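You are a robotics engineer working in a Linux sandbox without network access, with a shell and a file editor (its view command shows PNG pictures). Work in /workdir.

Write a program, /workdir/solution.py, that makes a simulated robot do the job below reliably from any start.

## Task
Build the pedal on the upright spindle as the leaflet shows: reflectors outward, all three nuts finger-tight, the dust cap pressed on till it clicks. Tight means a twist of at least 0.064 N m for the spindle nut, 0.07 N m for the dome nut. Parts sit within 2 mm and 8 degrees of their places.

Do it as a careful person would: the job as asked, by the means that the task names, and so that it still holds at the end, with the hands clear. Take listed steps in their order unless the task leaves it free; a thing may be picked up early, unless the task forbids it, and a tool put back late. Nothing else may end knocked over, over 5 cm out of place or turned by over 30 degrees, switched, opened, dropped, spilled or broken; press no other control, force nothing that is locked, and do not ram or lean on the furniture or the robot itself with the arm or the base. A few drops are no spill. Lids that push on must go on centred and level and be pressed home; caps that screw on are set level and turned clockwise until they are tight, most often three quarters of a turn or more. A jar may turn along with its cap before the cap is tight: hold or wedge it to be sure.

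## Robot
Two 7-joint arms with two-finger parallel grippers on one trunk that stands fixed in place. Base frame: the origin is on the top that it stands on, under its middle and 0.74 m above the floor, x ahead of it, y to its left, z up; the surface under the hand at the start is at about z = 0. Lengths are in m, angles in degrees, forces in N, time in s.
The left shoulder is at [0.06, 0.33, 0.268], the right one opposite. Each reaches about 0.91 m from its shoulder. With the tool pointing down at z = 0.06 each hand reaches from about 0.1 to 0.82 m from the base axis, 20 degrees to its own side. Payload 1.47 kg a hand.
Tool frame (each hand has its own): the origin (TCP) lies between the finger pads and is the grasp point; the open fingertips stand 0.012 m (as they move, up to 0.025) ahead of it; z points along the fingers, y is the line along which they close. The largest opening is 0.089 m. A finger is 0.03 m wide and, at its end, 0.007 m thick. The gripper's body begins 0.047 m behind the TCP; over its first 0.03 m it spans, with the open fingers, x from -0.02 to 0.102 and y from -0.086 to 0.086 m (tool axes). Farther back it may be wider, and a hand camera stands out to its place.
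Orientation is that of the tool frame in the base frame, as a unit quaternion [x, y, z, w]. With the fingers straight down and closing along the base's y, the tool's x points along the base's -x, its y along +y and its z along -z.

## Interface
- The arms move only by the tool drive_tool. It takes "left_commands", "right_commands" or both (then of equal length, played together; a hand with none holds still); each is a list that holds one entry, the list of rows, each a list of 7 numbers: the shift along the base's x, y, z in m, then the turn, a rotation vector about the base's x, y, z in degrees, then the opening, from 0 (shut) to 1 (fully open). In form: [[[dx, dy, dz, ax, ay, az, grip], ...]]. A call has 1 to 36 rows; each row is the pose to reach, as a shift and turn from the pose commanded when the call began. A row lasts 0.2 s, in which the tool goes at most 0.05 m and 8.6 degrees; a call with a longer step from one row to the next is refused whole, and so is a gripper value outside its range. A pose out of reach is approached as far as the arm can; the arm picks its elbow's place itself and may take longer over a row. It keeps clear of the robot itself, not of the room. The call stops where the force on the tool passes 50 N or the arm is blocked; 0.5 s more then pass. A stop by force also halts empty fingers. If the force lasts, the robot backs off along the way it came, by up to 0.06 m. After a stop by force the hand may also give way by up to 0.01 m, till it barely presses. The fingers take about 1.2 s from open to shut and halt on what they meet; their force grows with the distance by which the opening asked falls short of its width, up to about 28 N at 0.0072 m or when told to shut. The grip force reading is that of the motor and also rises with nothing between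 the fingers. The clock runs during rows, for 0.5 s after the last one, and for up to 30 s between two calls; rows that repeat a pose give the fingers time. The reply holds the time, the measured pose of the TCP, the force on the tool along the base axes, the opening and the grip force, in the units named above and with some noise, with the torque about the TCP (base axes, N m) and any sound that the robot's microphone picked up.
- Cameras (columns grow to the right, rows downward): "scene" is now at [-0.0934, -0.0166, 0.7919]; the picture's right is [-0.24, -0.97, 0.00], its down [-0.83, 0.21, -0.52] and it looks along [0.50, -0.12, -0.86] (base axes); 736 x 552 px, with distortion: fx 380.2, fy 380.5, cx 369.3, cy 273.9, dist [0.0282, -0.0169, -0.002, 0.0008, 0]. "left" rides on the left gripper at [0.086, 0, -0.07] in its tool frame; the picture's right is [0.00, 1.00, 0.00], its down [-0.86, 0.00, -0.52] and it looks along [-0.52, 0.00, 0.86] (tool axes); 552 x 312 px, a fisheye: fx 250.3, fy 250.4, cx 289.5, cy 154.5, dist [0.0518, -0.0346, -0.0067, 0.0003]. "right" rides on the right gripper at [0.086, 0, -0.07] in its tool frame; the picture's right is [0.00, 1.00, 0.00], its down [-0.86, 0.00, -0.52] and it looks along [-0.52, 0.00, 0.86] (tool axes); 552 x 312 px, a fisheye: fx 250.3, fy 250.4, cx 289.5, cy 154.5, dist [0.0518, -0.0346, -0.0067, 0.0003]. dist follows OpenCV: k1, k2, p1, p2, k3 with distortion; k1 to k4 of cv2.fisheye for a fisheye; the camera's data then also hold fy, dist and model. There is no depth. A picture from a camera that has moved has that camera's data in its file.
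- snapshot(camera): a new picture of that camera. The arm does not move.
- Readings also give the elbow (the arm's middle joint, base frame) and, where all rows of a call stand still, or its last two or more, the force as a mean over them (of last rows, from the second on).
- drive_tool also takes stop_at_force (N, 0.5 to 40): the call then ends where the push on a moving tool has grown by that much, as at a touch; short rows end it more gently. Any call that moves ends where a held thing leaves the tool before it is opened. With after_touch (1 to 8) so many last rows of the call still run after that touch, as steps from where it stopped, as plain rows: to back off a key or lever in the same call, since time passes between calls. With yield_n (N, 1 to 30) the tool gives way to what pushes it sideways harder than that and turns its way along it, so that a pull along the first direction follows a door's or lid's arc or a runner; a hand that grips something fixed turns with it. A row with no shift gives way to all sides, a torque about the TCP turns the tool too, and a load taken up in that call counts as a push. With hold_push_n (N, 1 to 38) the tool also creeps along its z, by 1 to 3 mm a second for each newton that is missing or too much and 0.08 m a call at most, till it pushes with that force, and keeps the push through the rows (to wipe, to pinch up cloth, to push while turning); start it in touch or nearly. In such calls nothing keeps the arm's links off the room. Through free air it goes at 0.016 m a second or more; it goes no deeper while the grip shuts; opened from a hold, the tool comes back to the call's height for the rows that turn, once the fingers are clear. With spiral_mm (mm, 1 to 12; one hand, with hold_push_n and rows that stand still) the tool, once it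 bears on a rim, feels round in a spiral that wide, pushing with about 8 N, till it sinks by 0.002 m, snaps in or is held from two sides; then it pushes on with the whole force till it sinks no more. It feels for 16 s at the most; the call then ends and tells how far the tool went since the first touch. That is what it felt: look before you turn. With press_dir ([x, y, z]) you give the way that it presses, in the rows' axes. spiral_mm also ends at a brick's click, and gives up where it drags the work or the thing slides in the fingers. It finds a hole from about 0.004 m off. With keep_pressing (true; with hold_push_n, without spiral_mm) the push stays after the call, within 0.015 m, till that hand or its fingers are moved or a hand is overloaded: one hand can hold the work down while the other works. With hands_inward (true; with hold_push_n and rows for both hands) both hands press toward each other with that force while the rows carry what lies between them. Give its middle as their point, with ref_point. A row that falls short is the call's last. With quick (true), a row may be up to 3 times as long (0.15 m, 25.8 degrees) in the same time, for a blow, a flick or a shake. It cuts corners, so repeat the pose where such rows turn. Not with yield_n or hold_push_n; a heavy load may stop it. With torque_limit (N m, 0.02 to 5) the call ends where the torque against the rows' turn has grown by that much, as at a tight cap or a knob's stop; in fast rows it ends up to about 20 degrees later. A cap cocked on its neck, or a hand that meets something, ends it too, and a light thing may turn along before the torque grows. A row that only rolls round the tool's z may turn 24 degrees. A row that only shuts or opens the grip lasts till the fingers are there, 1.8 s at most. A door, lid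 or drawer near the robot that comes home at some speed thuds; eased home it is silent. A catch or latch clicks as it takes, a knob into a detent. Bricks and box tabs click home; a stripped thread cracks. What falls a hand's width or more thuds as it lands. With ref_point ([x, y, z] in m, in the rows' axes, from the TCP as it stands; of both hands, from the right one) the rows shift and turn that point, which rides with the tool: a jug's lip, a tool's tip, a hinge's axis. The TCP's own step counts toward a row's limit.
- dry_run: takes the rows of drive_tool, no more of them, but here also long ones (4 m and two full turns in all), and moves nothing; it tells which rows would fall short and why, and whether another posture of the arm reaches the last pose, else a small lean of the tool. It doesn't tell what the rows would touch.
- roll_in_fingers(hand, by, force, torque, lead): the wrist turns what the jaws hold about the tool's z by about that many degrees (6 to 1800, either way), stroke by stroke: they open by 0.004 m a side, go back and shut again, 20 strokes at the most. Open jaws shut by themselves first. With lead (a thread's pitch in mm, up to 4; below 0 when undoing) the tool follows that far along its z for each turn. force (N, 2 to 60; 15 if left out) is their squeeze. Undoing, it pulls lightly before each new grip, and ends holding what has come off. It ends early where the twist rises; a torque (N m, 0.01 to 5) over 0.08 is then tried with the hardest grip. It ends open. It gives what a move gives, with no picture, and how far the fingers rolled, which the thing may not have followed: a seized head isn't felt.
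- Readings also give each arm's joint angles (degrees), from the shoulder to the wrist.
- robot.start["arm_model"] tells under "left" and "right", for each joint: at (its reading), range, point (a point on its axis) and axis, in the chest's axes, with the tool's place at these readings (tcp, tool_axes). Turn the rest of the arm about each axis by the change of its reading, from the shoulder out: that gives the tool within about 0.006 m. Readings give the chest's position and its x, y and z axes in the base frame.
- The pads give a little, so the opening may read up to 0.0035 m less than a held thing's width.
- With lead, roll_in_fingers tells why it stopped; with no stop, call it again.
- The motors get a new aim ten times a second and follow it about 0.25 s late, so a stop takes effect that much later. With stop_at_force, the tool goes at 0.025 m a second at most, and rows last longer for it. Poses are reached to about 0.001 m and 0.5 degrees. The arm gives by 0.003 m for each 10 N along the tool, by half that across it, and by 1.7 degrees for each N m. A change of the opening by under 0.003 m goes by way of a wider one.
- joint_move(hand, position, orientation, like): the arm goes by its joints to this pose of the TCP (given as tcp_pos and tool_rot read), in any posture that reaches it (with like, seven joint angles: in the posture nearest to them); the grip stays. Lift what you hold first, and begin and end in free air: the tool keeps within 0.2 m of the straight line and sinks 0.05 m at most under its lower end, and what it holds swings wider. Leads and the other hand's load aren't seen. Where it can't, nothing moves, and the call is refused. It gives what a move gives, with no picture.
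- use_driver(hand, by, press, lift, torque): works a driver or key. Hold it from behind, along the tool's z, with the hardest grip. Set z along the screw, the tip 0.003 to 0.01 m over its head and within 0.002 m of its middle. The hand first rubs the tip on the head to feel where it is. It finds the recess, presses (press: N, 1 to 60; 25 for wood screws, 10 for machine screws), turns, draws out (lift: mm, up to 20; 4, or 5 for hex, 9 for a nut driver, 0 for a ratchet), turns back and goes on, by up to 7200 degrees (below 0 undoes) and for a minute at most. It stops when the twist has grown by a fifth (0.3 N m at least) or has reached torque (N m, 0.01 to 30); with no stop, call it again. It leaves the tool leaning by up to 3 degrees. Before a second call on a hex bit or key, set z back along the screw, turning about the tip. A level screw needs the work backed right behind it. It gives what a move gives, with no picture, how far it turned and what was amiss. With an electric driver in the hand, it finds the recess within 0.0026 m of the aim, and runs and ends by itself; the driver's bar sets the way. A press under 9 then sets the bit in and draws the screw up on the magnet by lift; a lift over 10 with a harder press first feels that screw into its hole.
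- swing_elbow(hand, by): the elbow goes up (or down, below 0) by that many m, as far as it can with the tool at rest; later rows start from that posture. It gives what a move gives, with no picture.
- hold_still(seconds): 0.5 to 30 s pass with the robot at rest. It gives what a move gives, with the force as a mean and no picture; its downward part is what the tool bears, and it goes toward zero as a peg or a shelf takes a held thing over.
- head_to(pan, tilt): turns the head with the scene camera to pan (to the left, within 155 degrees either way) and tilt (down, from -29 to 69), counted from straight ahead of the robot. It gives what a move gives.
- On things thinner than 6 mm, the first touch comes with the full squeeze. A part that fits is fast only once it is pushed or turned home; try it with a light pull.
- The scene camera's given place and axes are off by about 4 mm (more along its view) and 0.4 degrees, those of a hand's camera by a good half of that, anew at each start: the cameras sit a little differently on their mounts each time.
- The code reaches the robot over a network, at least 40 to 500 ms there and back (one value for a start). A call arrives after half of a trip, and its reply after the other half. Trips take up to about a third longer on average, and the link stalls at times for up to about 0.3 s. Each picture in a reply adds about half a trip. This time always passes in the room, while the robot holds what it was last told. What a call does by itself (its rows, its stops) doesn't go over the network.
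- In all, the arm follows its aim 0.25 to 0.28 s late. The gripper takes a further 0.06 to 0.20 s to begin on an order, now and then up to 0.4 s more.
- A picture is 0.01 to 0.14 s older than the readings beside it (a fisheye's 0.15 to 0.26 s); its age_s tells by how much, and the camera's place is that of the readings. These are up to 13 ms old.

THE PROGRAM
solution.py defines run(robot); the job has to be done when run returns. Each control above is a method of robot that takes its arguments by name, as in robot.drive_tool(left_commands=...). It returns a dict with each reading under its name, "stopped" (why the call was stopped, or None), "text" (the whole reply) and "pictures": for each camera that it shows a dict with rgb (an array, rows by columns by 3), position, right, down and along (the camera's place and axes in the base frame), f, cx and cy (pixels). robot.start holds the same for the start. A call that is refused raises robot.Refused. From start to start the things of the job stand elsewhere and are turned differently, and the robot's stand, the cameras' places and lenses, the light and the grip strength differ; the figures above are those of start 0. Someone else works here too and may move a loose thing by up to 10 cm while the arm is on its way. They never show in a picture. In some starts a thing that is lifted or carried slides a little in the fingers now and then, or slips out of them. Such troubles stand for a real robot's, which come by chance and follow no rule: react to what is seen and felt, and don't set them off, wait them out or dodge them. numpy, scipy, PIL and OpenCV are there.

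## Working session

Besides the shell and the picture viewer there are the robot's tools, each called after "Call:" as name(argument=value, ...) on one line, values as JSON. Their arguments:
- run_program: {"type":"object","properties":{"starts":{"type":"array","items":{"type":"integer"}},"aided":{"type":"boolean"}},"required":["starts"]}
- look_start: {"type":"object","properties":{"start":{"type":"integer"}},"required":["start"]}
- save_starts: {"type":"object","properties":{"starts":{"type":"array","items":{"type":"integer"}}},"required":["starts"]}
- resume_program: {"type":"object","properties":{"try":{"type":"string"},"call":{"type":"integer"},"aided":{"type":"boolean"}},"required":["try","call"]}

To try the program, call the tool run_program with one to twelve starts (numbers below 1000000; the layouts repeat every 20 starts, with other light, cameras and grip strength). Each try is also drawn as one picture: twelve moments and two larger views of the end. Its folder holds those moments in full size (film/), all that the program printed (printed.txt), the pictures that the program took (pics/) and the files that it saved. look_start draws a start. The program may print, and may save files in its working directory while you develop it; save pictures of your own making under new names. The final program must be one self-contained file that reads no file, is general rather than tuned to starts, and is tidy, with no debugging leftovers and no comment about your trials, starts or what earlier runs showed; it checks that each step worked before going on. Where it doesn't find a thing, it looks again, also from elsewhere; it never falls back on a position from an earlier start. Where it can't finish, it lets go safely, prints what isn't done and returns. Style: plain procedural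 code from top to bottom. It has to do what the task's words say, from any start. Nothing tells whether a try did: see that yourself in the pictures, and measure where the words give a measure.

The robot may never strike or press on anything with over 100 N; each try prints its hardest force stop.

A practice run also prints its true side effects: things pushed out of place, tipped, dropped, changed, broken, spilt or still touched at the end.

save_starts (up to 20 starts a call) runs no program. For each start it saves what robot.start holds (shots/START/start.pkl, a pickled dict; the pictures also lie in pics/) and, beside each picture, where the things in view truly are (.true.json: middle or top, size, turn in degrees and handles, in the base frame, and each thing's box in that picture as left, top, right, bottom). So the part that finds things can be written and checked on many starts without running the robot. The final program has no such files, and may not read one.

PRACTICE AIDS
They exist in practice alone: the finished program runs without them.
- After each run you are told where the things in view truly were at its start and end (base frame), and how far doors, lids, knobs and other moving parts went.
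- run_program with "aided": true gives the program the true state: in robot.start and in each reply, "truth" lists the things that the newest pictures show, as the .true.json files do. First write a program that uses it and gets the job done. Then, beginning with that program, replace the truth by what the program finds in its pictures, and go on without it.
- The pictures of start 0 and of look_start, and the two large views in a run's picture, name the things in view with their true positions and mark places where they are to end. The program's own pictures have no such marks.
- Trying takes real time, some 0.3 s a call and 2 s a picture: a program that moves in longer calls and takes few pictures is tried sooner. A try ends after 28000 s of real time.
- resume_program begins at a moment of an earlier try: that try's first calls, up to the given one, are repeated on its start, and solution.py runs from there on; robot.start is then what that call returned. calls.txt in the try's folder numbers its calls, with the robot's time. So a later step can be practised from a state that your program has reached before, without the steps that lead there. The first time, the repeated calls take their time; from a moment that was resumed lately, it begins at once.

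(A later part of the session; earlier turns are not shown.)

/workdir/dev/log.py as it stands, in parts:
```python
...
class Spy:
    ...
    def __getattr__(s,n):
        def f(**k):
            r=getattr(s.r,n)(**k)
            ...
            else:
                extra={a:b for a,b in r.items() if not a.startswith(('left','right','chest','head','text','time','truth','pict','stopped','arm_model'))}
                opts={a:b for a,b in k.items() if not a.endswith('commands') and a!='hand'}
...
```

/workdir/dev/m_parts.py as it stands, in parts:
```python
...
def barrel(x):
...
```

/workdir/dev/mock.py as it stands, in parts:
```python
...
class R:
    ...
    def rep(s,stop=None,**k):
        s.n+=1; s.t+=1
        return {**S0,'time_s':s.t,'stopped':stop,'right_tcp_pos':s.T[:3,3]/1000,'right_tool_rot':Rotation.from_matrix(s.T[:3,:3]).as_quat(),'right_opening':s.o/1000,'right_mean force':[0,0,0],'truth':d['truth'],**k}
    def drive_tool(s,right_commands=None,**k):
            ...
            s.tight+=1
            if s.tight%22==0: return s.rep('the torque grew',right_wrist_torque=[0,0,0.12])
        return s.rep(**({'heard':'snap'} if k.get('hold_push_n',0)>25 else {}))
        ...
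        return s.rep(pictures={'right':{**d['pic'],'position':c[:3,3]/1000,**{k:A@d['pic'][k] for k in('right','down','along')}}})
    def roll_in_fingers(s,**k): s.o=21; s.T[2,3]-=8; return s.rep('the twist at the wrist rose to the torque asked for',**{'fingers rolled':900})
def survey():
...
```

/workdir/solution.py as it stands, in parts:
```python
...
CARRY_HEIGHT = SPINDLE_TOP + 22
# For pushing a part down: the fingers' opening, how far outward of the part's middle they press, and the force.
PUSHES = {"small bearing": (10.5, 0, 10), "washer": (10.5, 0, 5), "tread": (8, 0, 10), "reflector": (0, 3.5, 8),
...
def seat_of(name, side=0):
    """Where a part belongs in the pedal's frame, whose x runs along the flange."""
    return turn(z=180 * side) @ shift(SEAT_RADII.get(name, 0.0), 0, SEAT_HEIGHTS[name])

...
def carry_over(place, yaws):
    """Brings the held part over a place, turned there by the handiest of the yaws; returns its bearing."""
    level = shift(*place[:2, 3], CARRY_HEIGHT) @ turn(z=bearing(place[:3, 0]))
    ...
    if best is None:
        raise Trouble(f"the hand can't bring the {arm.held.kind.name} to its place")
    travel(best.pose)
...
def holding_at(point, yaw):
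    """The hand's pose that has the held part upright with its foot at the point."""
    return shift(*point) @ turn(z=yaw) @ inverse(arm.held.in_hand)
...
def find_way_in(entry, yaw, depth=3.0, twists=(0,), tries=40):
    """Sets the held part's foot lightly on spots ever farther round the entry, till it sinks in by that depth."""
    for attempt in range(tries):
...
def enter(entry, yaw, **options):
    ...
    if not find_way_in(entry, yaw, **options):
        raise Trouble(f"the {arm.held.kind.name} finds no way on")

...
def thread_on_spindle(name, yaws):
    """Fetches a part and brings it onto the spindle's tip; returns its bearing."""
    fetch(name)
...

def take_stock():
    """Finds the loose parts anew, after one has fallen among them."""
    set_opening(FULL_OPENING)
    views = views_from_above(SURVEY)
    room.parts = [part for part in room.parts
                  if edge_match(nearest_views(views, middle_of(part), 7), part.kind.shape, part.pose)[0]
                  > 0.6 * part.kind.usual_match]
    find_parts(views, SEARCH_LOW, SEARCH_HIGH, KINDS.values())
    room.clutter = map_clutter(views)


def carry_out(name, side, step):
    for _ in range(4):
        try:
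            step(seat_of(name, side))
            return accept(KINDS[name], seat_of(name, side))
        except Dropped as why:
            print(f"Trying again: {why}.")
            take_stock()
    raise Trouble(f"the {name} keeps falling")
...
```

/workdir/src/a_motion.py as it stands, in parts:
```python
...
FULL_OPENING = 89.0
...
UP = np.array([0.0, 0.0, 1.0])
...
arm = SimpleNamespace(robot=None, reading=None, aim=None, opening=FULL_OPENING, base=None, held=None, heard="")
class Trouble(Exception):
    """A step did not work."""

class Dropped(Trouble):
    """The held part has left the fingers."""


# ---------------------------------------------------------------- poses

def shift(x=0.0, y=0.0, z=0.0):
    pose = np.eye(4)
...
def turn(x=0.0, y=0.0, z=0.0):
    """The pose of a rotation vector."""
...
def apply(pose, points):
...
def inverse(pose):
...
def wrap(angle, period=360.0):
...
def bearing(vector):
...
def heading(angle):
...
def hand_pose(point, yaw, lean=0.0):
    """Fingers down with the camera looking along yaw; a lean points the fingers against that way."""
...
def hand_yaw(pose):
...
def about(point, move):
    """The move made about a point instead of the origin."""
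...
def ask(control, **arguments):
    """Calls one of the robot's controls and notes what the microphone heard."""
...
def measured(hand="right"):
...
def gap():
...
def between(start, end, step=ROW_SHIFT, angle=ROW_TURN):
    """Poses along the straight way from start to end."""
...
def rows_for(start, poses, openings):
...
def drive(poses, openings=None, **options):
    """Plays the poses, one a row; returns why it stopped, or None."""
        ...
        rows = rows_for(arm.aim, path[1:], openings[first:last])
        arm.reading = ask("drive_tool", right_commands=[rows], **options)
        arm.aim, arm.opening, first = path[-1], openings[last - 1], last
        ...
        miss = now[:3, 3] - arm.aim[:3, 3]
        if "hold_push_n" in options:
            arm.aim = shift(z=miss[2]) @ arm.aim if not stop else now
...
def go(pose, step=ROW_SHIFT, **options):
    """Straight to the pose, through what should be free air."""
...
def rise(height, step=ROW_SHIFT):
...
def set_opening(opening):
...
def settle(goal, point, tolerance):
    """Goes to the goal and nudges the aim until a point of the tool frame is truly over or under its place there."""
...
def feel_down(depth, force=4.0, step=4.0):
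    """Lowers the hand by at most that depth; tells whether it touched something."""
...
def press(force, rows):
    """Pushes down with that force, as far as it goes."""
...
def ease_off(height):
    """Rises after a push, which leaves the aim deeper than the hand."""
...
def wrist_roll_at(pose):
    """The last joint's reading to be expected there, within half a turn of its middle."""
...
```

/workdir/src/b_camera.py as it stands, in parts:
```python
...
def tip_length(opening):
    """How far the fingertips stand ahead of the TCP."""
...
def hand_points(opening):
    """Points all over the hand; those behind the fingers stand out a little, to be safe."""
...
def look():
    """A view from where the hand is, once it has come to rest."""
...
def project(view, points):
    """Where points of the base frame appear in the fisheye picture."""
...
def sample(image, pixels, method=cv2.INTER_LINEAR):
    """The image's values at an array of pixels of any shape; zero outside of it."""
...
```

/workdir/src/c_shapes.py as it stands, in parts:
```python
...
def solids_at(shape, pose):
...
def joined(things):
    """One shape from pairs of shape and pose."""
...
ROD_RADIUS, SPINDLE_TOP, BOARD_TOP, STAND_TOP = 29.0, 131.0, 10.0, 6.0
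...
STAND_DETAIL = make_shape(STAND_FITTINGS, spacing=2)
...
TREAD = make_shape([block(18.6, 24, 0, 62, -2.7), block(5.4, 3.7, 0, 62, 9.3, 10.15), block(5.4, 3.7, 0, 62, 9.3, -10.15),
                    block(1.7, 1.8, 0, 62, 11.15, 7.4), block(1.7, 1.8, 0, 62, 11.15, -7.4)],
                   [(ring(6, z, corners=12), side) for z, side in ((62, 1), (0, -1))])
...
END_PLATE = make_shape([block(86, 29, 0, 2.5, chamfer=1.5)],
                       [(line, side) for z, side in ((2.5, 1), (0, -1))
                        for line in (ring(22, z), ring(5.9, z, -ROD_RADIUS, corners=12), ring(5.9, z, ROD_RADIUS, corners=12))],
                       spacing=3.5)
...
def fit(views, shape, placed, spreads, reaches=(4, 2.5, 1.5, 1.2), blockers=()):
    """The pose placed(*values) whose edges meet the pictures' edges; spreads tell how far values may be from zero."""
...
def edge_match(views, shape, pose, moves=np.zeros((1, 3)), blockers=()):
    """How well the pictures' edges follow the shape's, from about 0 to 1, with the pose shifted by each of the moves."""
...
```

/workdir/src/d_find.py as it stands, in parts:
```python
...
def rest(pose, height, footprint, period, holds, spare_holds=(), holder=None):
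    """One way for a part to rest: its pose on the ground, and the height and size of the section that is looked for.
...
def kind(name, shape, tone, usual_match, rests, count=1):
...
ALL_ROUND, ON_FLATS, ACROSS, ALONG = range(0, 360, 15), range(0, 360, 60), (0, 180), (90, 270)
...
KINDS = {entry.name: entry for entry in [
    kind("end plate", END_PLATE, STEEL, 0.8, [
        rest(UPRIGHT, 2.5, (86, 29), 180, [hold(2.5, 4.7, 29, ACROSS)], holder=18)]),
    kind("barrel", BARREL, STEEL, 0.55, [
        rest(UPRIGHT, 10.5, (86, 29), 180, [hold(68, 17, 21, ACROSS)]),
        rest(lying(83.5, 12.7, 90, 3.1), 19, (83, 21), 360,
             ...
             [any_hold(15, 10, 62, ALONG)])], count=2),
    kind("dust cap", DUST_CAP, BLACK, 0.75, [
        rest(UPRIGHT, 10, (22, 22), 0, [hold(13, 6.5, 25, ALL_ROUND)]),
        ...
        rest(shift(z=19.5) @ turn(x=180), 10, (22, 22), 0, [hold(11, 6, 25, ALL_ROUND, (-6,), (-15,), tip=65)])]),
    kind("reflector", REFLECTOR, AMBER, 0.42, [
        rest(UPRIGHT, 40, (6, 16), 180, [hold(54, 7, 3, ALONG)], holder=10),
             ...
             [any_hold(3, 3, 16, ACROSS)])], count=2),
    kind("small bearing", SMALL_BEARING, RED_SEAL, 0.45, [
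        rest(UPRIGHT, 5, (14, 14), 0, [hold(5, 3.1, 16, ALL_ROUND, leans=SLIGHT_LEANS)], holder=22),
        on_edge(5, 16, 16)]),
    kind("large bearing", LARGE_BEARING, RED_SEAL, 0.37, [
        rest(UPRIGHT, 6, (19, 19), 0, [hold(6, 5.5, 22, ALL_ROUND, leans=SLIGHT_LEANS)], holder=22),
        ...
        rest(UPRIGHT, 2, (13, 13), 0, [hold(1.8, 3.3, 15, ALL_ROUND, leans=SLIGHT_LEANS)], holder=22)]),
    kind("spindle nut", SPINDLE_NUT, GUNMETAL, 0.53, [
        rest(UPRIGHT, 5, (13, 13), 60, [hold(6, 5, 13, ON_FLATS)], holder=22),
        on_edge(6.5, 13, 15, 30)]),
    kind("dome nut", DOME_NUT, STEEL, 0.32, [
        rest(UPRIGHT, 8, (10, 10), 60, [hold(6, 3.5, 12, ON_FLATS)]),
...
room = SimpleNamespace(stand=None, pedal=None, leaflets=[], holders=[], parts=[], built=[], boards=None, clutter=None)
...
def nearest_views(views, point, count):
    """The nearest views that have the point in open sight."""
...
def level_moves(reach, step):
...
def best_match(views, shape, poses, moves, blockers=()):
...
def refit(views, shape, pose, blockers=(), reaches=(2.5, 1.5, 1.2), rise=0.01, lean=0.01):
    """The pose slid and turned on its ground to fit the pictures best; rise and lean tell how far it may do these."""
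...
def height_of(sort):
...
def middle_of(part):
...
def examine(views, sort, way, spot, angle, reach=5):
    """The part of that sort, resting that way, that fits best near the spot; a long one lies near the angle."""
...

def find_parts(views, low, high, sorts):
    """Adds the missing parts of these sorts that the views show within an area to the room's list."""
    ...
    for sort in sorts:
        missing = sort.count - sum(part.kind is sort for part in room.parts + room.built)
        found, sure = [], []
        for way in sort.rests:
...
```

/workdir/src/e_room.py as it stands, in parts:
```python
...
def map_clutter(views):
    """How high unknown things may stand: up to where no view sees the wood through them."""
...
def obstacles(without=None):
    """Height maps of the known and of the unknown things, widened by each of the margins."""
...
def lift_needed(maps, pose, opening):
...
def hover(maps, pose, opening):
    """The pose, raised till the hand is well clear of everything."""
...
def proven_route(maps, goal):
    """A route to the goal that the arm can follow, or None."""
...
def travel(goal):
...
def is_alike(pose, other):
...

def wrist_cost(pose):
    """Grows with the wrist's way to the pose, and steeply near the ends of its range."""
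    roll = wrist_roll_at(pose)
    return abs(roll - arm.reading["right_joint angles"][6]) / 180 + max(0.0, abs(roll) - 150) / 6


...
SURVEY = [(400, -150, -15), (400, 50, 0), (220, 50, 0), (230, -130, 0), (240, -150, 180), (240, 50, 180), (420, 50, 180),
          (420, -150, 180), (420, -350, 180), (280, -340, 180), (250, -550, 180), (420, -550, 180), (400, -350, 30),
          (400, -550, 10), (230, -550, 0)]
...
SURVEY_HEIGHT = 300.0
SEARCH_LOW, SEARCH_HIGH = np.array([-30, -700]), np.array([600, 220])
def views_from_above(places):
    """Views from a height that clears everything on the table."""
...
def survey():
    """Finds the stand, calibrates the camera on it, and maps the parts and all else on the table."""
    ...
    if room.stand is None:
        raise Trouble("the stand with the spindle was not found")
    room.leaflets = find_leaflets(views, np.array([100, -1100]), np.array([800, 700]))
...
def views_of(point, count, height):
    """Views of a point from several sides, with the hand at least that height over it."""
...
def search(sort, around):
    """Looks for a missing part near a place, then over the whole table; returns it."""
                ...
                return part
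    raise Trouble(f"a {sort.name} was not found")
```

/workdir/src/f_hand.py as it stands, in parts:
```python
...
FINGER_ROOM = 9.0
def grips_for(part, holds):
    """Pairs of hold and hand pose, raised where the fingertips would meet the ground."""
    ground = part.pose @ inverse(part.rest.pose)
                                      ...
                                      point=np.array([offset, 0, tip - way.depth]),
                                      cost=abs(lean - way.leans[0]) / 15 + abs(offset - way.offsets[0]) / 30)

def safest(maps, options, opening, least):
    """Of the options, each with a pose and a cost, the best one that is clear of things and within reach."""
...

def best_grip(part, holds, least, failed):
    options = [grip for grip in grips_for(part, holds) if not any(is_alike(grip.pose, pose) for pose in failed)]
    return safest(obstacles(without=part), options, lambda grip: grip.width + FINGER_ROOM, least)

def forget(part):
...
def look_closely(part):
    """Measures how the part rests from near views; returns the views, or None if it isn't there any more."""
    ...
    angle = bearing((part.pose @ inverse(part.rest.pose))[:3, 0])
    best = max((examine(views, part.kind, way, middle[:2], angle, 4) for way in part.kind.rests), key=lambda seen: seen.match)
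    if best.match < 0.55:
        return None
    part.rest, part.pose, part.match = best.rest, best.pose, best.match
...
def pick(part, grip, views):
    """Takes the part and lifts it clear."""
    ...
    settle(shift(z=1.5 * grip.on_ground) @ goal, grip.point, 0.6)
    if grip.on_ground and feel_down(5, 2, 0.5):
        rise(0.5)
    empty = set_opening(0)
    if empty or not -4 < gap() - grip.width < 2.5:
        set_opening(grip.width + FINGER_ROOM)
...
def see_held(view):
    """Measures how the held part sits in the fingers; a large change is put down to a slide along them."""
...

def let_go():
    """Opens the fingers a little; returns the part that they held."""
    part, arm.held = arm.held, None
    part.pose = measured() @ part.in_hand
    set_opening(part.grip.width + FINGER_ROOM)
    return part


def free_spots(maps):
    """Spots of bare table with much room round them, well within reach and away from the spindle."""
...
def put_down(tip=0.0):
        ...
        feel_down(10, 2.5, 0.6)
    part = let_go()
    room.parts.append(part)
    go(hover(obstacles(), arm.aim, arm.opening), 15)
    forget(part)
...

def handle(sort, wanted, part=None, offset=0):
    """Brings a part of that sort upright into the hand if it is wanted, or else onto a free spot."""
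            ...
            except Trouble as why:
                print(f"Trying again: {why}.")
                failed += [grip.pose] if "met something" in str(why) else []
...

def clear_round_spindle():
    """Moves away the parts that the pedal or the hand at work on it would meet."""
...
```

```bash
cd /workdir; python3 - <<'E'
def sub(f,a,b):
    s=open(f).read(); assert s.count(a)==1,(f,a,s.count(a)); open(f,'w').write(s.replace(a,b))
sub('src/a_motion.py','''class Dropped(Trouble):
    """The held part has left the fingers."""
''','''class Dropped(Trouble):
    """The held part has left the fingers."""


class Missing(Trouble):
    """A thing is nowhere to be seen."""
''')
E='src/e_room.py'
sub(E,'raise Trouble(f"a {sort.name} was not found")','raise Missing(f"a {sort.name} was not found")')
sub(E,'raise Trouble("the stand with','raise Missing("the stand with')
open(E,'a').write('''

def take_stock():
    """Finds the loose parts anew, after one has fallen among them."""
    set_opening(FULL_OPENING)
    views = views_from_above(SURVEY)
    room.parts = [part for part in room.parts
                  if edge_match(nearest_views(views, middle_of(part), 7), part.kind.shape, part.pose)[0]
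                  > 0.6 * part.kind.usual_match]
    find_parts(views, SEARCH_LOW, SEARCH_HIGH, KINDS.values())
    room.clutter = map_clutter(views)


def is_on_table(sort):
    """Whether all parts of that sort that aren't built lie on the table."""
    if count_missing(sort):
        take_stock()
    return not count_missing(sort)
''')
D='src/d_find.py'
sub(D,'''        missing = sort.count - sum(part.kind is sort for part in room.parts + room.built)
''','''        missing = count_missing(sort)
''')
sub(D,'''def find_parts(views''','''def count_missing(sort):
    return max(0, sort.count - sum(part.kind is sort for part in room.parts + room.built))


def find_parts(views''')
F='src/f_hand.py'
sub(F,'''    """Pairs of hold and hand pose, raised where the fingertips would meet the ground."""''','''    """The grips that the holds allow, raised where the fingertips would meet the ground."""''')
sub(F,'''cost=abs(lean - way.leans[0]) / 15 + abs(offset - way.offsets[0]) / 30)''','''cost=abs(lean - way.leans[0]) * way.fuss + abs(offset - way.offsets[0]) / 30)''')
sub(F,'''def best_grip(part, holds, least, failed):
    options = [grip for grip in grips_for(part, holds) if not any(is_alike(grip.pose, pose) for pose in failed)]
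''','''def best_grip(part, holds, least, failed, place=None):
    """The safest grip that hasn't failed; given a place, only one with which the part can be brought there."""
    options = [grip for grip in grips_for(part, holds) if not any(is_alike(grip.pose, pose) for pose in failed)]
    if place is not None and part.rest is part.kind.rests[0]:
        for grip in options:
            grip.end = place @ inverse(part.pose) @ grip.pose
            grip.cost += limit_cost(grip.end)
        options = [grip for grip in options if proven_route(obstacles(), grip.end)]
''')
sub(E,'''def wrist_cost(pose):
    """Grows with the wrist's way to the pose, and steeply near the ends of its range."""
    roll = wrist_roll_at(pose)
    return abs(roll - arm.reading["right_joint angles"][6]) / 180 + max(0.0, abs(roll) - 150) / 6
''','''def limit_cost(pose):
    return max(0.0, abs(wrist_roll_at(pose)) - 150) / 6


def wrist_cost(pose):
    """Grows with the wrist's way to the pose, and steeply near the ends of its range."""
    return abs(wrist_roll_at(pose) - arm.reading["right_joint angles"][6]) / 180 + limit_cost(pose)
''')
sub(F,'''    best = max((examine(views, part.kind, way, middle[:2], angle, 4) for way in part.kind.rests), key=lambda seen: seen.match)
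''','''    best = max((examine(views, part.kind, way, middle[:2], angle, 4) for way in part.kind.rests),
               key=lambda seen: seen.match * (1.1 if seen.rest is part.kind.rests[0] else 1))
''')
sub(F,'''    if grip.on_ground and feel_down(5, 2, 0.5):
        rise(0.5)
    empty = set_opening(0)
''','''    on_ground = grip.on_ground and feel_down(5, 2, 0.5)
    if on_ground and np.ptp(apply(seen, part.kind.shape.corners)[:, 2]) < 4:
        empty = drive([arm.aim] * 9, [arm.opening] * 5 + [0] * 4, hold_push_n=3, press_dir=[0, 0, -1])
    else:
        empty = drive([shift(z=0.5 * on_ground) @ arm.aim] * 2, [arm.opening, 0])
''')
s=open(F).read()
a=s.index('def let_go('); b=s.index('def free_spots')
s=s[:a]+'''def let_go():
    arm.held = None
    set_opening(gap() + FINGER_ROOM)


'''+s[b:]
s=s.replace('''    part = let_go()
    room.parts.append(part)
''','''    part, arm.held.pose = arm.held, measured() @ arm.held.in_hand
    let_go()
    room.parts.append(part)
''')
a=s.index('def handle('); b=s.index('def clear_round_spindle')
s=s[:a]+'''def choose_grip(part, wanted, failed, offset, place):
    """A grip, and whether it is one for fitting the part; the others stand it up or move it to a free spot."""
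    holds = [way for way in part.rest.holds if wanted or way.tip]
    if part.rest is part.kind.rests[0]:
        holds = [SimpleNamespace(**{**vars(way), "offsets": (offset,)}) for way in holds]
    for least in (2, 1):
        grip = best_grip(part, holds, least, failed, place)
        if grip:
            return grip, not grip.tip
        grip = best_grip(part, part.rest.spare_holds, least, failed)
        if grip:
            return grip, False
    raise Trouble(f"the hand can't get at the {part.kind.name}")


def handle(sort, wanted, part=None, offset=0, place=None):
    """Brings a part of that sort into the hand, ready for fitting, if it is wanted, or else onto a free spot."""
    around, failed = None, []
    for _ in range(9):
        if part is None:
            part = next((other for other in room.parts if other.kind is sort), None) or search(sort, around)
        views, around = look_closely(part), middle_of(part)
        if views:
            grip, ready = choose_grip(part, wanted, failed, offset, place)
            try:
                pick(part, grip, views)
            except Dropped:
                raise
            except Trouble as why:
                print(f"Trying again: {why}.")
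                failed += [grip.pose] if "met something" in str(why) else []
                arm.held = None
                continue
            if ready:
                return part
            around = put_down(grip.tip)
        forget(part)
        part = search(sort, around)
        if views and not wanted:
            return part
    raise Trouble(f"the {sort.name} could not be picked up")


def fetch(sort, offset=0, place=None):
    return handle(sort, True, None, offset, place)


def free_hand():
    """After a trouble: lifts the hand clear, and sets down what it holds."""
    try:
        if arm.held is None:
            let_go()
        go(hover(obstacles(), arm.aim, gap()), 5, stop_at_force=15)
        if arm.held:
            sort = arm.held.kind
            search(sort, put_down())
    except Trouble:
        let_go()
        ease_off(max(5.0, lift_needed(obstacles(), arm.aim, arm.opening)))


'''+s[b:]
open(F,'w').write(s)
E
cat > src/g_build.py <<'E'


# ---------------------------------------------------------------- the pedal

TUBE_TOP, ROD_TOP, TREAD_LENGTH, SLOT_MIDDLE = 119.5, 117.5, 62.0, 8.45
SEAT_HEIGHTS = {"large bearing": 36.0, "barrel": 36.0, "small bearing": 115.5, "washer": 120.7, "spindle nut": 122.6,
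                "tread": 46.5, "reflector": 46.5, "end plate": 108.5, "dome nut": 111.0, "dust cap": 116.0}
SEAT_RADII = {"tread": ROD_RADIUS, "dome nut": ROD_RADIUS, "reflector": ROD_RADIUS + SLOT_MIDDLE}
CARRY_HEIGHT = SPINDLE_TOP + 22
NUT_TORQUE = 0.12
# For pushing a part down: the fingers' opening, how far outward of the part's middle they press, and the force.
PUSHES = {"small bearing": (10.5, 0, 8), "washer": (10.5, 0, 5), "tread": (8, 0, 10), "reflector": (0, 3.5, 8),
          "end plate": (23, 0, 10), "dust cap": (0, 0, 20)}


def seat_of(name, side=0):
    """Where a part belongs in the pedal's frame, whose x runs along the flange."""
    return turn(z=180 * side) @ shift(SEAT_RADII.get(name, 0.0), 0, SEAT_HEIGHTS[name])


def upright(pose):
    return shift(*pose[:3, 3]) @ turn(z=bearing(pose[:3, 0]))


def see_pedal(views, parts):
    """Measures, by these of its parts, how the pedal has turned on the spindle and how it leans in its play."""
    large = [(part.kind.shape, part.seat) for part in parts if part.kind.name in ("barrel", "tread", "end plate")]
    if not large:
        return
    shape, centred = joined(large), shift(*room.stand[:3, 3]) @ turn(z=bearing(room.pedal[:3, 0]))
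    for turns in (np.arange(-6, 7, 2), np.arange(-90, 90, 3)):
        match, pose = best_match(views, shape, [centred @ turn(z=more) for more in turns], level_moves(1, 1))
        if match > 0.3:
            break
    room.pedal = fit(views, shape, lambda x, y, *lean: shift(x, y) @ about(centred[:3, 3] + 40 * UP, turn(*lean)) @ pose,
                     [0.3, 0.3, 0.5, 0.5, 5], (3, 2, 1.5, 1.2))


def tone_shown(views, sort, pose):
    """How strongly the sort's tone shows at the pose, in the view that shows it best."""
    middle = sort.shape.corners.mean(0)
    points = apply(pose, middle + np.multiply.outer(np.arange(0.5, 1, 0.1), sort.shape.edges[:, 0] - middle))
    return max(np.percentile(sample(view.colour, project(view, points)) @ sort.tone[0], 92) for view in views)


def see_seat(part, count=2):
    """Looks for a part at its seat or stuck above it; notes its pose, and how far it is raised and turned."""
    sort = part.kind
    views = views_of(apply(room.pedal @ part.seat, UP * height_of(sort)), count, 50)
    others = [other for other in room.built if other is not part]
    see_pedal(views, others + [part])
    place = room.pedal @ part.seat
    blockers = solids_at(STAND_DETAIL, room.stand) + [planes for other in others
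                                                      for planes in solids_at(other.kind.shape, room.pedal @ other.seat)]
    turns = np.arange(-30, 31, 10) if sort.rests[0].period in (60, 360) else [0]
    raises = np.outer(np.arange(-0.5, min(SPINDLE_TOP + 1 - part.seat[2, 3], 72), 0.5), UP)
    rough = best_match(views, sort.shape, [place @ turn(z=yaw) for yaw in turns], raises, blockers)[1]
    part.pose = refit(views, sort.shape, rough, blockers, rise=1)
    part.raised, part.turned = part.pose[2, 3] - place[2, 3], bearing((inverse(place) @ part.pose)[:3, 0])
    part.match = edge_match(views, sort.shape, part.pose, blockers=blockers)[0] / sort.usual_match
    return part.match > 0.5 and tone_shown(views, sort, part.pose) > 0.6


# ---------------------------------------------------------------- putting a part on

def foot_of_held():
    return (measured() @ arm.held.in_hand)[:3, 3]


def holding_at(point, yaw):
    """The hand's pose that has the held part upright with its foot at the point."""
    return shift(*point) @ turn(z=yaw) @ inverse(arm.held.in_hand)


def carry_over(place, yaws):
    """Brings the held part over a place, turned there by the handiest of the yaws; returns its bearing."""
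    outward = (place[:3, 3] - room.stand[:3, 3]) * [1, 1, 0]
    options = []
    for yaw in bearing(place[:3, 0]) + np.array(yaws):
        pose = holding_at([*place[:2, 3], CARRY_HEIGHT], yaw)
        options.append(SimpleNamespace(pose=pose, yaw=yaw, cost=pose[:3, 2] @ outward / 3))
    best = safest(obstacles(), options, lambda option: gap(), 1)
    if best is None:
        raise Trouble(f"the hand can't bring the {arm.held.kind.name} to its place")
    travel(best.pose)
    see_held(look())
    return best.yaw


def come_over(entry, yaw):
    go(holding_at(entry + 8 * UP, yaw), 10)
    see_held(look())
    go(holding_at(entry + 2 * UP, yaw), 4)


def find_way_in(entry, yaw, depth=3.0, force=2.0, twists=(0,), tries=40):
    """Sets the held part's foot lightly on spots ever farther round the entry, till it sinks in by that depth."""
    drift = np.zeros(3)
    for attempt in range(tries):
        spot = entry + heading(137.5 * attempt) * 0.22 * np.sqrt(attempt)
        above = holding_at(spot - drift + 1.6 * UP, yaw + twists[attempt % len(twists)])
        drive([shift(z=above[2, 3] - arm.aim[2, 3]) @ arm.aim, above])
        if attempt % 8 == 7:
            see_held(look())
        feel_down(depth + 3 + 0.3 * force, force, 0.4)
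        miss = foot_of_held() - spot
        if miss[2] < -depth:
            return
        drift += 0.3 * miss * [1, 1, 0] - 0.1 * drift
    raise Trouble(f"the {arm.held.kind.name} finds no way on")


def enter(entry, yaw, **options):
    come_over(entry, yaw)
    find_way_in(entry, yaw, **options)


def side_force():
    drive([arm.aim] * 3)
    return np.array(arm.reading["right_mean force"]) * [1, 1, 0]


def slide_down(end):
    """Lowers the held part till its foot is at end, and gives way to the side where it binds."""
    for attempt in range(10):
        left = foot_of_held()[2] - end
        if left < 1:
            return
        if feel_down(left - 4, 5, 3) if left > 7 else feel_down(left + 0.3, 5, 0.6):
            if foot_of_held()[2] < end + 2:
                return
            go(shift(*0.15 * side_force() + 0.3 * heading(137.5 * attempt) + UP) @ arm.aim)
    if foot_of_held()[2] > end + 8:
        raise Trouble(f"the {arm.held.kind.name} sticks on its way down")


def leave_on():
    """Lets go, and lifts the hand clear of the pedal."""
    let_go()
    lowest = apply(arm.aim, hand_points(round(arm.opening)))[:, 2].min()
    rise(max(5.0, SPINDLE_TOP + 22 - lowest), 10)


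def thread_on_spindle(sort, yaws, force):
    """Fetches a part and brings it onto the spindle's tip; returns its bearing."""
    fetch(sort)
    yaw = carry_over(room.stand @ turn(z=90), yaws)
    enter(apply(room.stand, UP * SPINDLE_TOP), yaw, force=force)
    go(holding_at([*room.stand[:2, 3], foot_of_held()[2]], yaw))
    return yaw


# ---------------------------------------------------------------- working on what is on

def lower_to(pose, opening):
    """Comes down on a pose with the fingers at that opening; tells whether they touched something."""
    set_opening(opening)
    start = shift(z=max(0.0, SPINDLE_TOP + 22 + tip_length(opening) - pose[2, 3])) @ pose
    travel(hover(obstacles(), start, opening))
    return feel_down(arm.aim[2, 3] - pose[2, 3], 4, 2)


def push_down(part, force=None):
    """Presses on a part with the fingertips on both sides of what it slides on; tells whether it is at its seat."""
    opening, outward, usual_force = PUSHES[part.kind.name]
    top = apply(room.pedal @ part.seat, [outward, 0, height_of(part.kind)])
    yaws = bearing(room.pedal[:3, 0]) + np.array(ALONG if outward else ACROSS)
    lower_to(min((hand_pose(top + UP * tip_length(opening), yaw) for yaw in yaws), key=wrist_cost), opening)
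    press(force or usual_force, 10)
    raised = measured()[2, 3] - tip_length(opening) - top[2]
    ease_off(SPINDLE_TOP + 30 - top[2])
    return raised < 1.6


def push_home(part):
    if not push_down(part):
        raise Trouble(f"the {part.kind.name} doesn't go down to its seat")


def take_hold(sort, pose):
    """Grips a part that is on the spindle or on a rod."""
    resting = SimpleNamespace(pose=upright(pose), rest=sort.rests[0])
    grip = min(grips_for(resting, resting.rest.holds), key=lambda grip: wrist_cost(grip.pose))
    if lower_to(grip.pose, grip.width + FINGER_ROOM):
        raise Trouble(f"a finger met something beside the {sort.name}")
    set_opening(0)


def turn_by(sort, pose, angle):
    take_hold(sort, pose)
    go(about(pose[:3, 3], turn(z=angle)) @ arm.aim)
    leave_on()


def shake_barrel(pose):
    """Leads the barrel round in its play, so that it and its bearings drop into each other, and leaves it centred."""
    take_hold(KINDS["barrel"], pose)
    centred = shift(*(room.stand[:3, 3] - apply(pose, UP * 68))[:2]) @ arm.aim
    drive([shift(*heading(angle) * min(0.9, (900 - angle) / 300)) @ centred for angle in range(0, 901, 45)])
    leave_on()


# ---------------------------------------------------------------- the steps

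def fit_large_bearing(part):
    """It slides the last of its way, which is too long for the fingers."""
    thread_on_spindle(part.kind, ALL_ROUND, 4)
    slide_down(68)
    leave_on()


def mend_large_bearing(part):
    """Nothing: the barrel takes it along to its seat."""


def fit_barrel(part):
    yaw = thread_on_spindle(part.kind, ACROSS, 3)
    slide_down(part.seat[2, 3])
    settle(holding_at([*room.stand[:2, 3], foot_of_held()[2] + 0.3], yaw), apply(arm.held.in_hand, UP * 30), 0.3)
    room.pedal = shift(*room.stand[:3, 3]) @ turn(z=yaw)
    leave_on()


def mend_barrel(part):
    shake_barrel(part.pose)


def fit_small_bearing(part):
    thread_on_spindle(part.kind, ALL_ROUND, 5)
    slide_down(TUBE_TOP - 1.2)
    leave_on()
    mend_small_bearing(part)


def mend_small_bearing(part):
    for _ in range(4):
        if push_down(part):
            return
        shake_barrel(room.pedal @ seat_of("barrel"))
    raise Trouble("the small bearing doesn't go into the barrel")


def fit_washer(part):
    thread_on_spindle(part.kind, ALL_ROUND, 2)
    slide_down(124)
    leave_on()


def fit_spindle_nut(part):
    fetch(part.kind)
    entry = apply(room.stand, UP * SPINDLE_TOP)
    come_over(entry, carry_over(room.stand, ALL_ROUND))
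    feel_down(5, 2.5, 0.4)
    for _ in range(8):
        miss = (entry - foot_of_held()) * [1, 1, 0]
        if np.linalg.norm(miss) < 0.7:
            break
        drive([shift(z=2) @ arm.aim, shift(*0.5 * miss + 2 * UP) @ arm.aim])
        feel_down(5, 2.5, 0.4)
    tighten_spindle_nut()


def mend_spindle_nut(part):
    take_hold(part.kind, shift(*room.stand[:2, 3] - part.pose[:2, 3]) @ part.pose)
    tighten_spindle_nut()


def tighten_spindle_nut():
    arm.held = None
    for _ in range(6):
        arm.reading = ask("roll_in_fingers", hand="right", by=1800, lead=1.25, force=15, torque=NUT_TORQUE)
        arm.aim, arm.opening = measured(), gap()
        if arm.reading["stopped"] or gap() < 18:
            break
    if "torque asked for" not in (arm.reading["stopped"] or "") or gap() < 18:
        raise Trouble("the spindle nut didn't come tight")
    rise(30, 10)


def fit_tread(part):
    place = room.pedal @ part.seat
    fetch(part.kind, place=shift(z=CARRY_HEIGHT - place[2, 3]) @ upright(place))
    enter(apply(place, UP * (ROD_TOP - part.seat[2, 3])), carry_over(place, [0]), force=3)
    slide_down(part.seat[2, 3])
    leave_on()


def is_askew(part):
    return part.kind.shape is TREAD and abs(part.turned) > 4


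def mend_tread(part):
    if is_askew(part):
        turn_by(part.kind, part.pose, -part.turned)
    if part.raised > 1:
        push_home(part)


def check_tread(tread):
    """Squares a built tread if it has turned on its rod."""
    for _ in range(3):
        if not see_seat(tread, 3) or not is_askew(tread):
            return
        turn_by(tread.kind, tread.pose, -tread.turned)
    see_seat(tread, 3)


def fit_reflector(part):
    tread = next(other for other in room.built if other.kind.shape is TREAD and other.seat[0, 3] * part.seat[0, 3] > 0)
    check_tread(tread)
    place = tread.pose @ shift(SLOT_MIDDLE)
    fetch(part.kind)
    enter(apply(place, UP * TREAD_LENGTH), carry_over(place, ACROSS))
    lowest = apply(measured(), hand_points(round(gap())))[:, 2].min()
    slide_down(foot_of_held()[2] - (lowest - ROD_TOP - 1.5))
    leave_on()


def fit_end_plate(part):
    for tread in [other for other in room.built if other.kind.shape is TREAD]:
        check_tread(tread)
    fetch(part.kind)
    enter(apply(room.pedal, UP * TUBE_TOP), carry_over(room.pedal @ part.seat, ACROSS), depth=4.5, force=3,
          twists=(0, 0.8, -0.8))
    slide_down(part.seat[2, 3])
    leave_on()
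    push_home(part)


def stroke_for(seat):
    """The hand's yaw in the middle of a stroke, and the nut's offset in the fingers that keeps them off the barrel."""
    place = room.pedal @ seat
    outward = bearing(place[:3, 0])
    return min([(outward, 8), (outward + 180, -8)], key=lambda way: abs(wrist_roll_at(hand_pose(place[:3, 3], way[0]))))


def on_dome_nut(foot, yaw, offset):
    """The hand's pose with the nut between its fingertips."""
    return hand_pose(foot + UP * (2.5 + tip_length(0)), yaw) @ shift(-offset)


def fit_dome_nut(part):
    place = room.pedal @ part.seat
    middle, offset = stroke_for(part.seat)
    start = middle + 60 - bearing(place[:3, 0]) - hand_yaw(inverse(fetch(part.kind, offset).in_hand))
    enter(apply(place, UP * (ROD_TOP - part.seat[2, 3])), carry_over(place, [start]), depth=1.3, force=2.5)
    tighten_dome_nut(foot_of_held(), middle, offset)


def mend_dome_nut(part):
    middle, offset = stroke_for(part.seat)
    if lower_to(on_dome_nut(part.pose[:3, 3], middle + 60, offset), 17):
        raise Trouble("a finger met something beside the dome nut")
    set_opening(0)
    tighten_dome_nut(part.pose[:3, 3].copy(), middle, offset)


def tighten_dome_nut(foot, middle, offset):
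    """Turns the gripped nut by a third of a turn a stroke, till it has withstood the torque twice running."""
    arm.held, stops = None, 0
    for stroke in range(32):
        if gap() < 9:
            raise Dropped("the dome nut fell off its rod")
        step = 4 if stops else 8
        sweep = [about(foot, turn(z=-angle)) @ arm.aim for angle in range(step, 121, step)]
        stop = drive(sweep, torque_limit=NUT_TORQUE, **({"hold_push_n": 2} if stroke < 3 else {}))
        stops = stops + 1 if "torque grew" in (stop or "") else 0
        turned = wrap(middle + 60 - hand_yaw(measured()))
        note_stroke(stroke, stop, foot)
        if stops > 1 and turned < 45:
            set_opening(16)
            return rise(40, 10)
        foot[2] = max(foot[2] - 0.8 * turned / 360, SEAT_HEIGHTS["dome nut"] - 0.5)
        back = between_yaws(middle + 60 - turned, middle + 60)
        poses = [arm.aim] + [on_dome_nut(foot, yaw, offset) for yaw in [*back, back[-1], back[-1]]]
        drive(poses, [16] * (len(poses) - 1) + [0])
    raise Trouble("the dome nut didn't come tight")


def between_yaws(start, end):
    return np.linspace(start, end, int(abs(end - start) / 8) + 2)[1:]


def note_stroke(*values):
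    pass


def fit_dust_cap(part):
    across = -hand_yaw(inverse(fetch(part.kind).in_hand))
    yaw = carry_over(room.pedal, [across, across + 180])
    come_over(apply(room.pedal, UP * SPINDLE_TOP), yaw)
    arm.heard = ""
    if feel_down(SPINDLE_TOP - TUBE_TOP, 3, 1.5) and foot_of_held()[2] > TUBE_TOP + 4:
        raise Trouble("the dust cap doesn't go over the spindle nut")
    find_way_in(apply(room.pedal, UP * TUBE_TOP), yaw, 1.2, 4)
    leave_on()
    mend_dust_cap(part)


def mend_dust_cap(part):
    for force in (None, 36):
        if push_down(part, force) and "snap" in arm.heard:
            return
    raise Trouble("the dust cap didn't click home")


STEPS = [("large bearing", 0, fit_large_bearing, mend_large_bearing), ("barrel", 0, fit_barrel, mend_barrel),
         ("small bearing", 0, fit_small_bearing, mend_small_bearing), ("washer", 0, fit_washer, push_home),
         ("spindle nut", 0, fit_spindle_nut, mend_spindle_nut),
         ("tread", 0, fit_tread, mend_tread), ("tread", 1, fit_tread, mend_tread),
         ("reflector", 0, fit_reflector, push_home), ("reflector", 1, fit_reflector, push_home),
         ("end plate", 0, fit_end_plate, push_home),
         ("dome nut", 0, fit_dome_nut, mend_dome_nut), ("dome nut", 1, fit_dome_nut, mend_dome_nut),
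         ("dust cap", 0, fit_dust_cap, mend_dust_cap)]


def carry_out(name, side, fit_it, mend):
    """Fits a part and checks it at its seat; mends or repeats what has gone wrong."""
    part = SimpleNamespace(kind=KINDS[name], seat=seat_of(name, side))
    action, mended = fit_it, 0
    for _ in range(8):
        try:
            action(part)
            worked = True
        except Missing:
            raise
        except Trouble as why:
            print(f"Trying again: {why}.")
            worked = False
            free_hand()
            if action is fit_it and is_on_table(part.kind):
                continue
        mended += worked and action is mend
        if not see_seat(part) and not see_seat(part, 4) and (not worked or is_on_table(part.kind)):
            action = fit_it
        elif worked and (mended > 1 or part.raised < 1.2 + 0.7 * mended and not is_askew(part)):
            room.built.append(part)
            return
        else:
            action = mend
    raise Trouble(f"the {name} could not be fitted")


def square_pedal():
    """Turns the finished pedal back along the stand."""
    plate = next(part for part in room.built if part.kind.shape is END_PLATE)
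    for _ in range(3):
        angle = wrap(bearing(room.stand[:3, 1]) - bearing(room.pedal[:3, 0]), 180)
        if abs(angle) < 3:
            return
        turn_by(plate.kind, room.pedal @ plate.seat, angle)
        see_seat(plate)


def park_left_hand():
    start = measured("left")
    poses = between(start, hand_pose([250, 450, 350], 30))
    arm.reading = ask("drive_tool", left_commands=[rows_for(start, poses, [FULL_OPENING] * len(poses))])


def run(robot):
    arm.robot, arm.reading, arm.held = robot, robot.start, None
    arm.aim, arm.opening = measured(), FULL_OPENING
    arm.base = np.array(robot.start["arm_model"]["right"]["point"][0]) * 1000
    try:
        park_left_hand()
        survey()
        clear_round_spindle()
        for step in STEPS:
            carry_out(*step)
        square_pedal()
        print("The pedal is built.")
    except Trouble as why:
        left = ", ".join(name for name, *_ in STEPS[len(room.built):]) or "squaring the pedal"
        print(f"Not done: {left}, because {why}.")
        if room.stand is not None:
            free_hand()
    ease_off(max(5.0, SURVEY_HEIGHT - arm.aim[2, 3]))
E
cat /tmp/f1.txt /tmp/f2.txt
```

```text
0 13  end 1.1 bar 1.1 tre 1.0 tre 1.0 dus 1.1 ref 1.1 ref 0.9 sma 1.1 lar 0.9 was 1.0 spi 1.0 y-29 dom 1.0 dom 0.6 y17 39 0
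1 13  end 1.0 bar 1.2 tre 1.0 y-90 tre 1.1 dus 1.0 ref 1.0 ref 1.0 sma 1.1 lar 1.1 was 1.0 spi 1.0 y-29 dom 1.1 y-6 dom 0.9 30 0
2 13  end 1.0 bar 1.0 tre 1.2 tre 1.0 y89 dus 1.0 ref 1.0 ref 0.9 sma 1.1 lar 1.1 was 1.0 spi 1.0 y-29 dom 0.9 dom 1.0 27 0
3 13  end 1.1 bar 0.8 tre 1.1 tre 1.1 dus 1.0 ref 1.1 ref 1.0 sma 1.1 lar 1.0 was 1.1 spi 1.0 y28 dom 0.9 dom 0.8 L 37 0
4 13  end 1.0 bar 1.0 tre 1.0 tre 1.0 dus 1.1 ref 0.9 ref 0.9 sma 1.2 lar 1.0 was 1.0 spi 1.0 y-29 dom 0.7 L dom 0.8 36 0
5 13  end 1.1 bar 1.1 tre 1.2 tre 1.0 y89 dus 1.0 ref 1.0 ref 1.0 sma 1.1 lar 1.0 was 1.0 spi 1.0 y29 dom 0.9 dom 0.6 27 0
10 13  end 1.1 bar 1.1 tre 1.1 tre 1.0 y-89 dus 1.1 ref 1.0 ref 1.0 sma 0.7 d12 lar 1.0 was 1.1 spi 1.0 y29 dom 0.9 dom 0.8 31 0
11 13  end 1.0 bar 1.2 tre 1.3 L tre 1.1 dus 1.1 ref 1.0 ref 1.0 sma 1.1 lar 1.0 was 1.1 spi 1.0 y-29 dom 1.1 dom 0.7 L 51 0
12 13  end 1.1 bar 1.1 tre 1.2 tre 1.1 y90 dus 1.1 ref 1.0 ref 1.1 sma 1.1 lar 1.1 was 1.1 spi 1.0 y29 dom 0.9 dom 0.8 d3 L 36 0
13 13  end 1.1 bar 0.9 y-5 tre 1.1 tre 1.1 dus 1.1 ref 1.0 ref 1.0 sma 1.1 lar 1.0 was 1.0 spi 1.0 y29 dom 1.4 y-6 dom 0.8 24 0
14 13  end 1.1 bar 1.1 tre 1.1 tre 1.0 dus 1.0 ref 1.0 ref 1.0 sma 1.1 lar 0.9 was 0.9 spi 1.0 y-29 dom 1.0 y13 dom 1.0 y-5 26 0
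15 13  end 1.0 bar 1.1 tre 1.1 tre 1.0 dus 1.1 ref 1.0 ref 0.9 sma 1.0 lar 1.0 was 0.9 spi 1.0 y29 dom 0.7 L dom 0.6 d280 L 36 0
```

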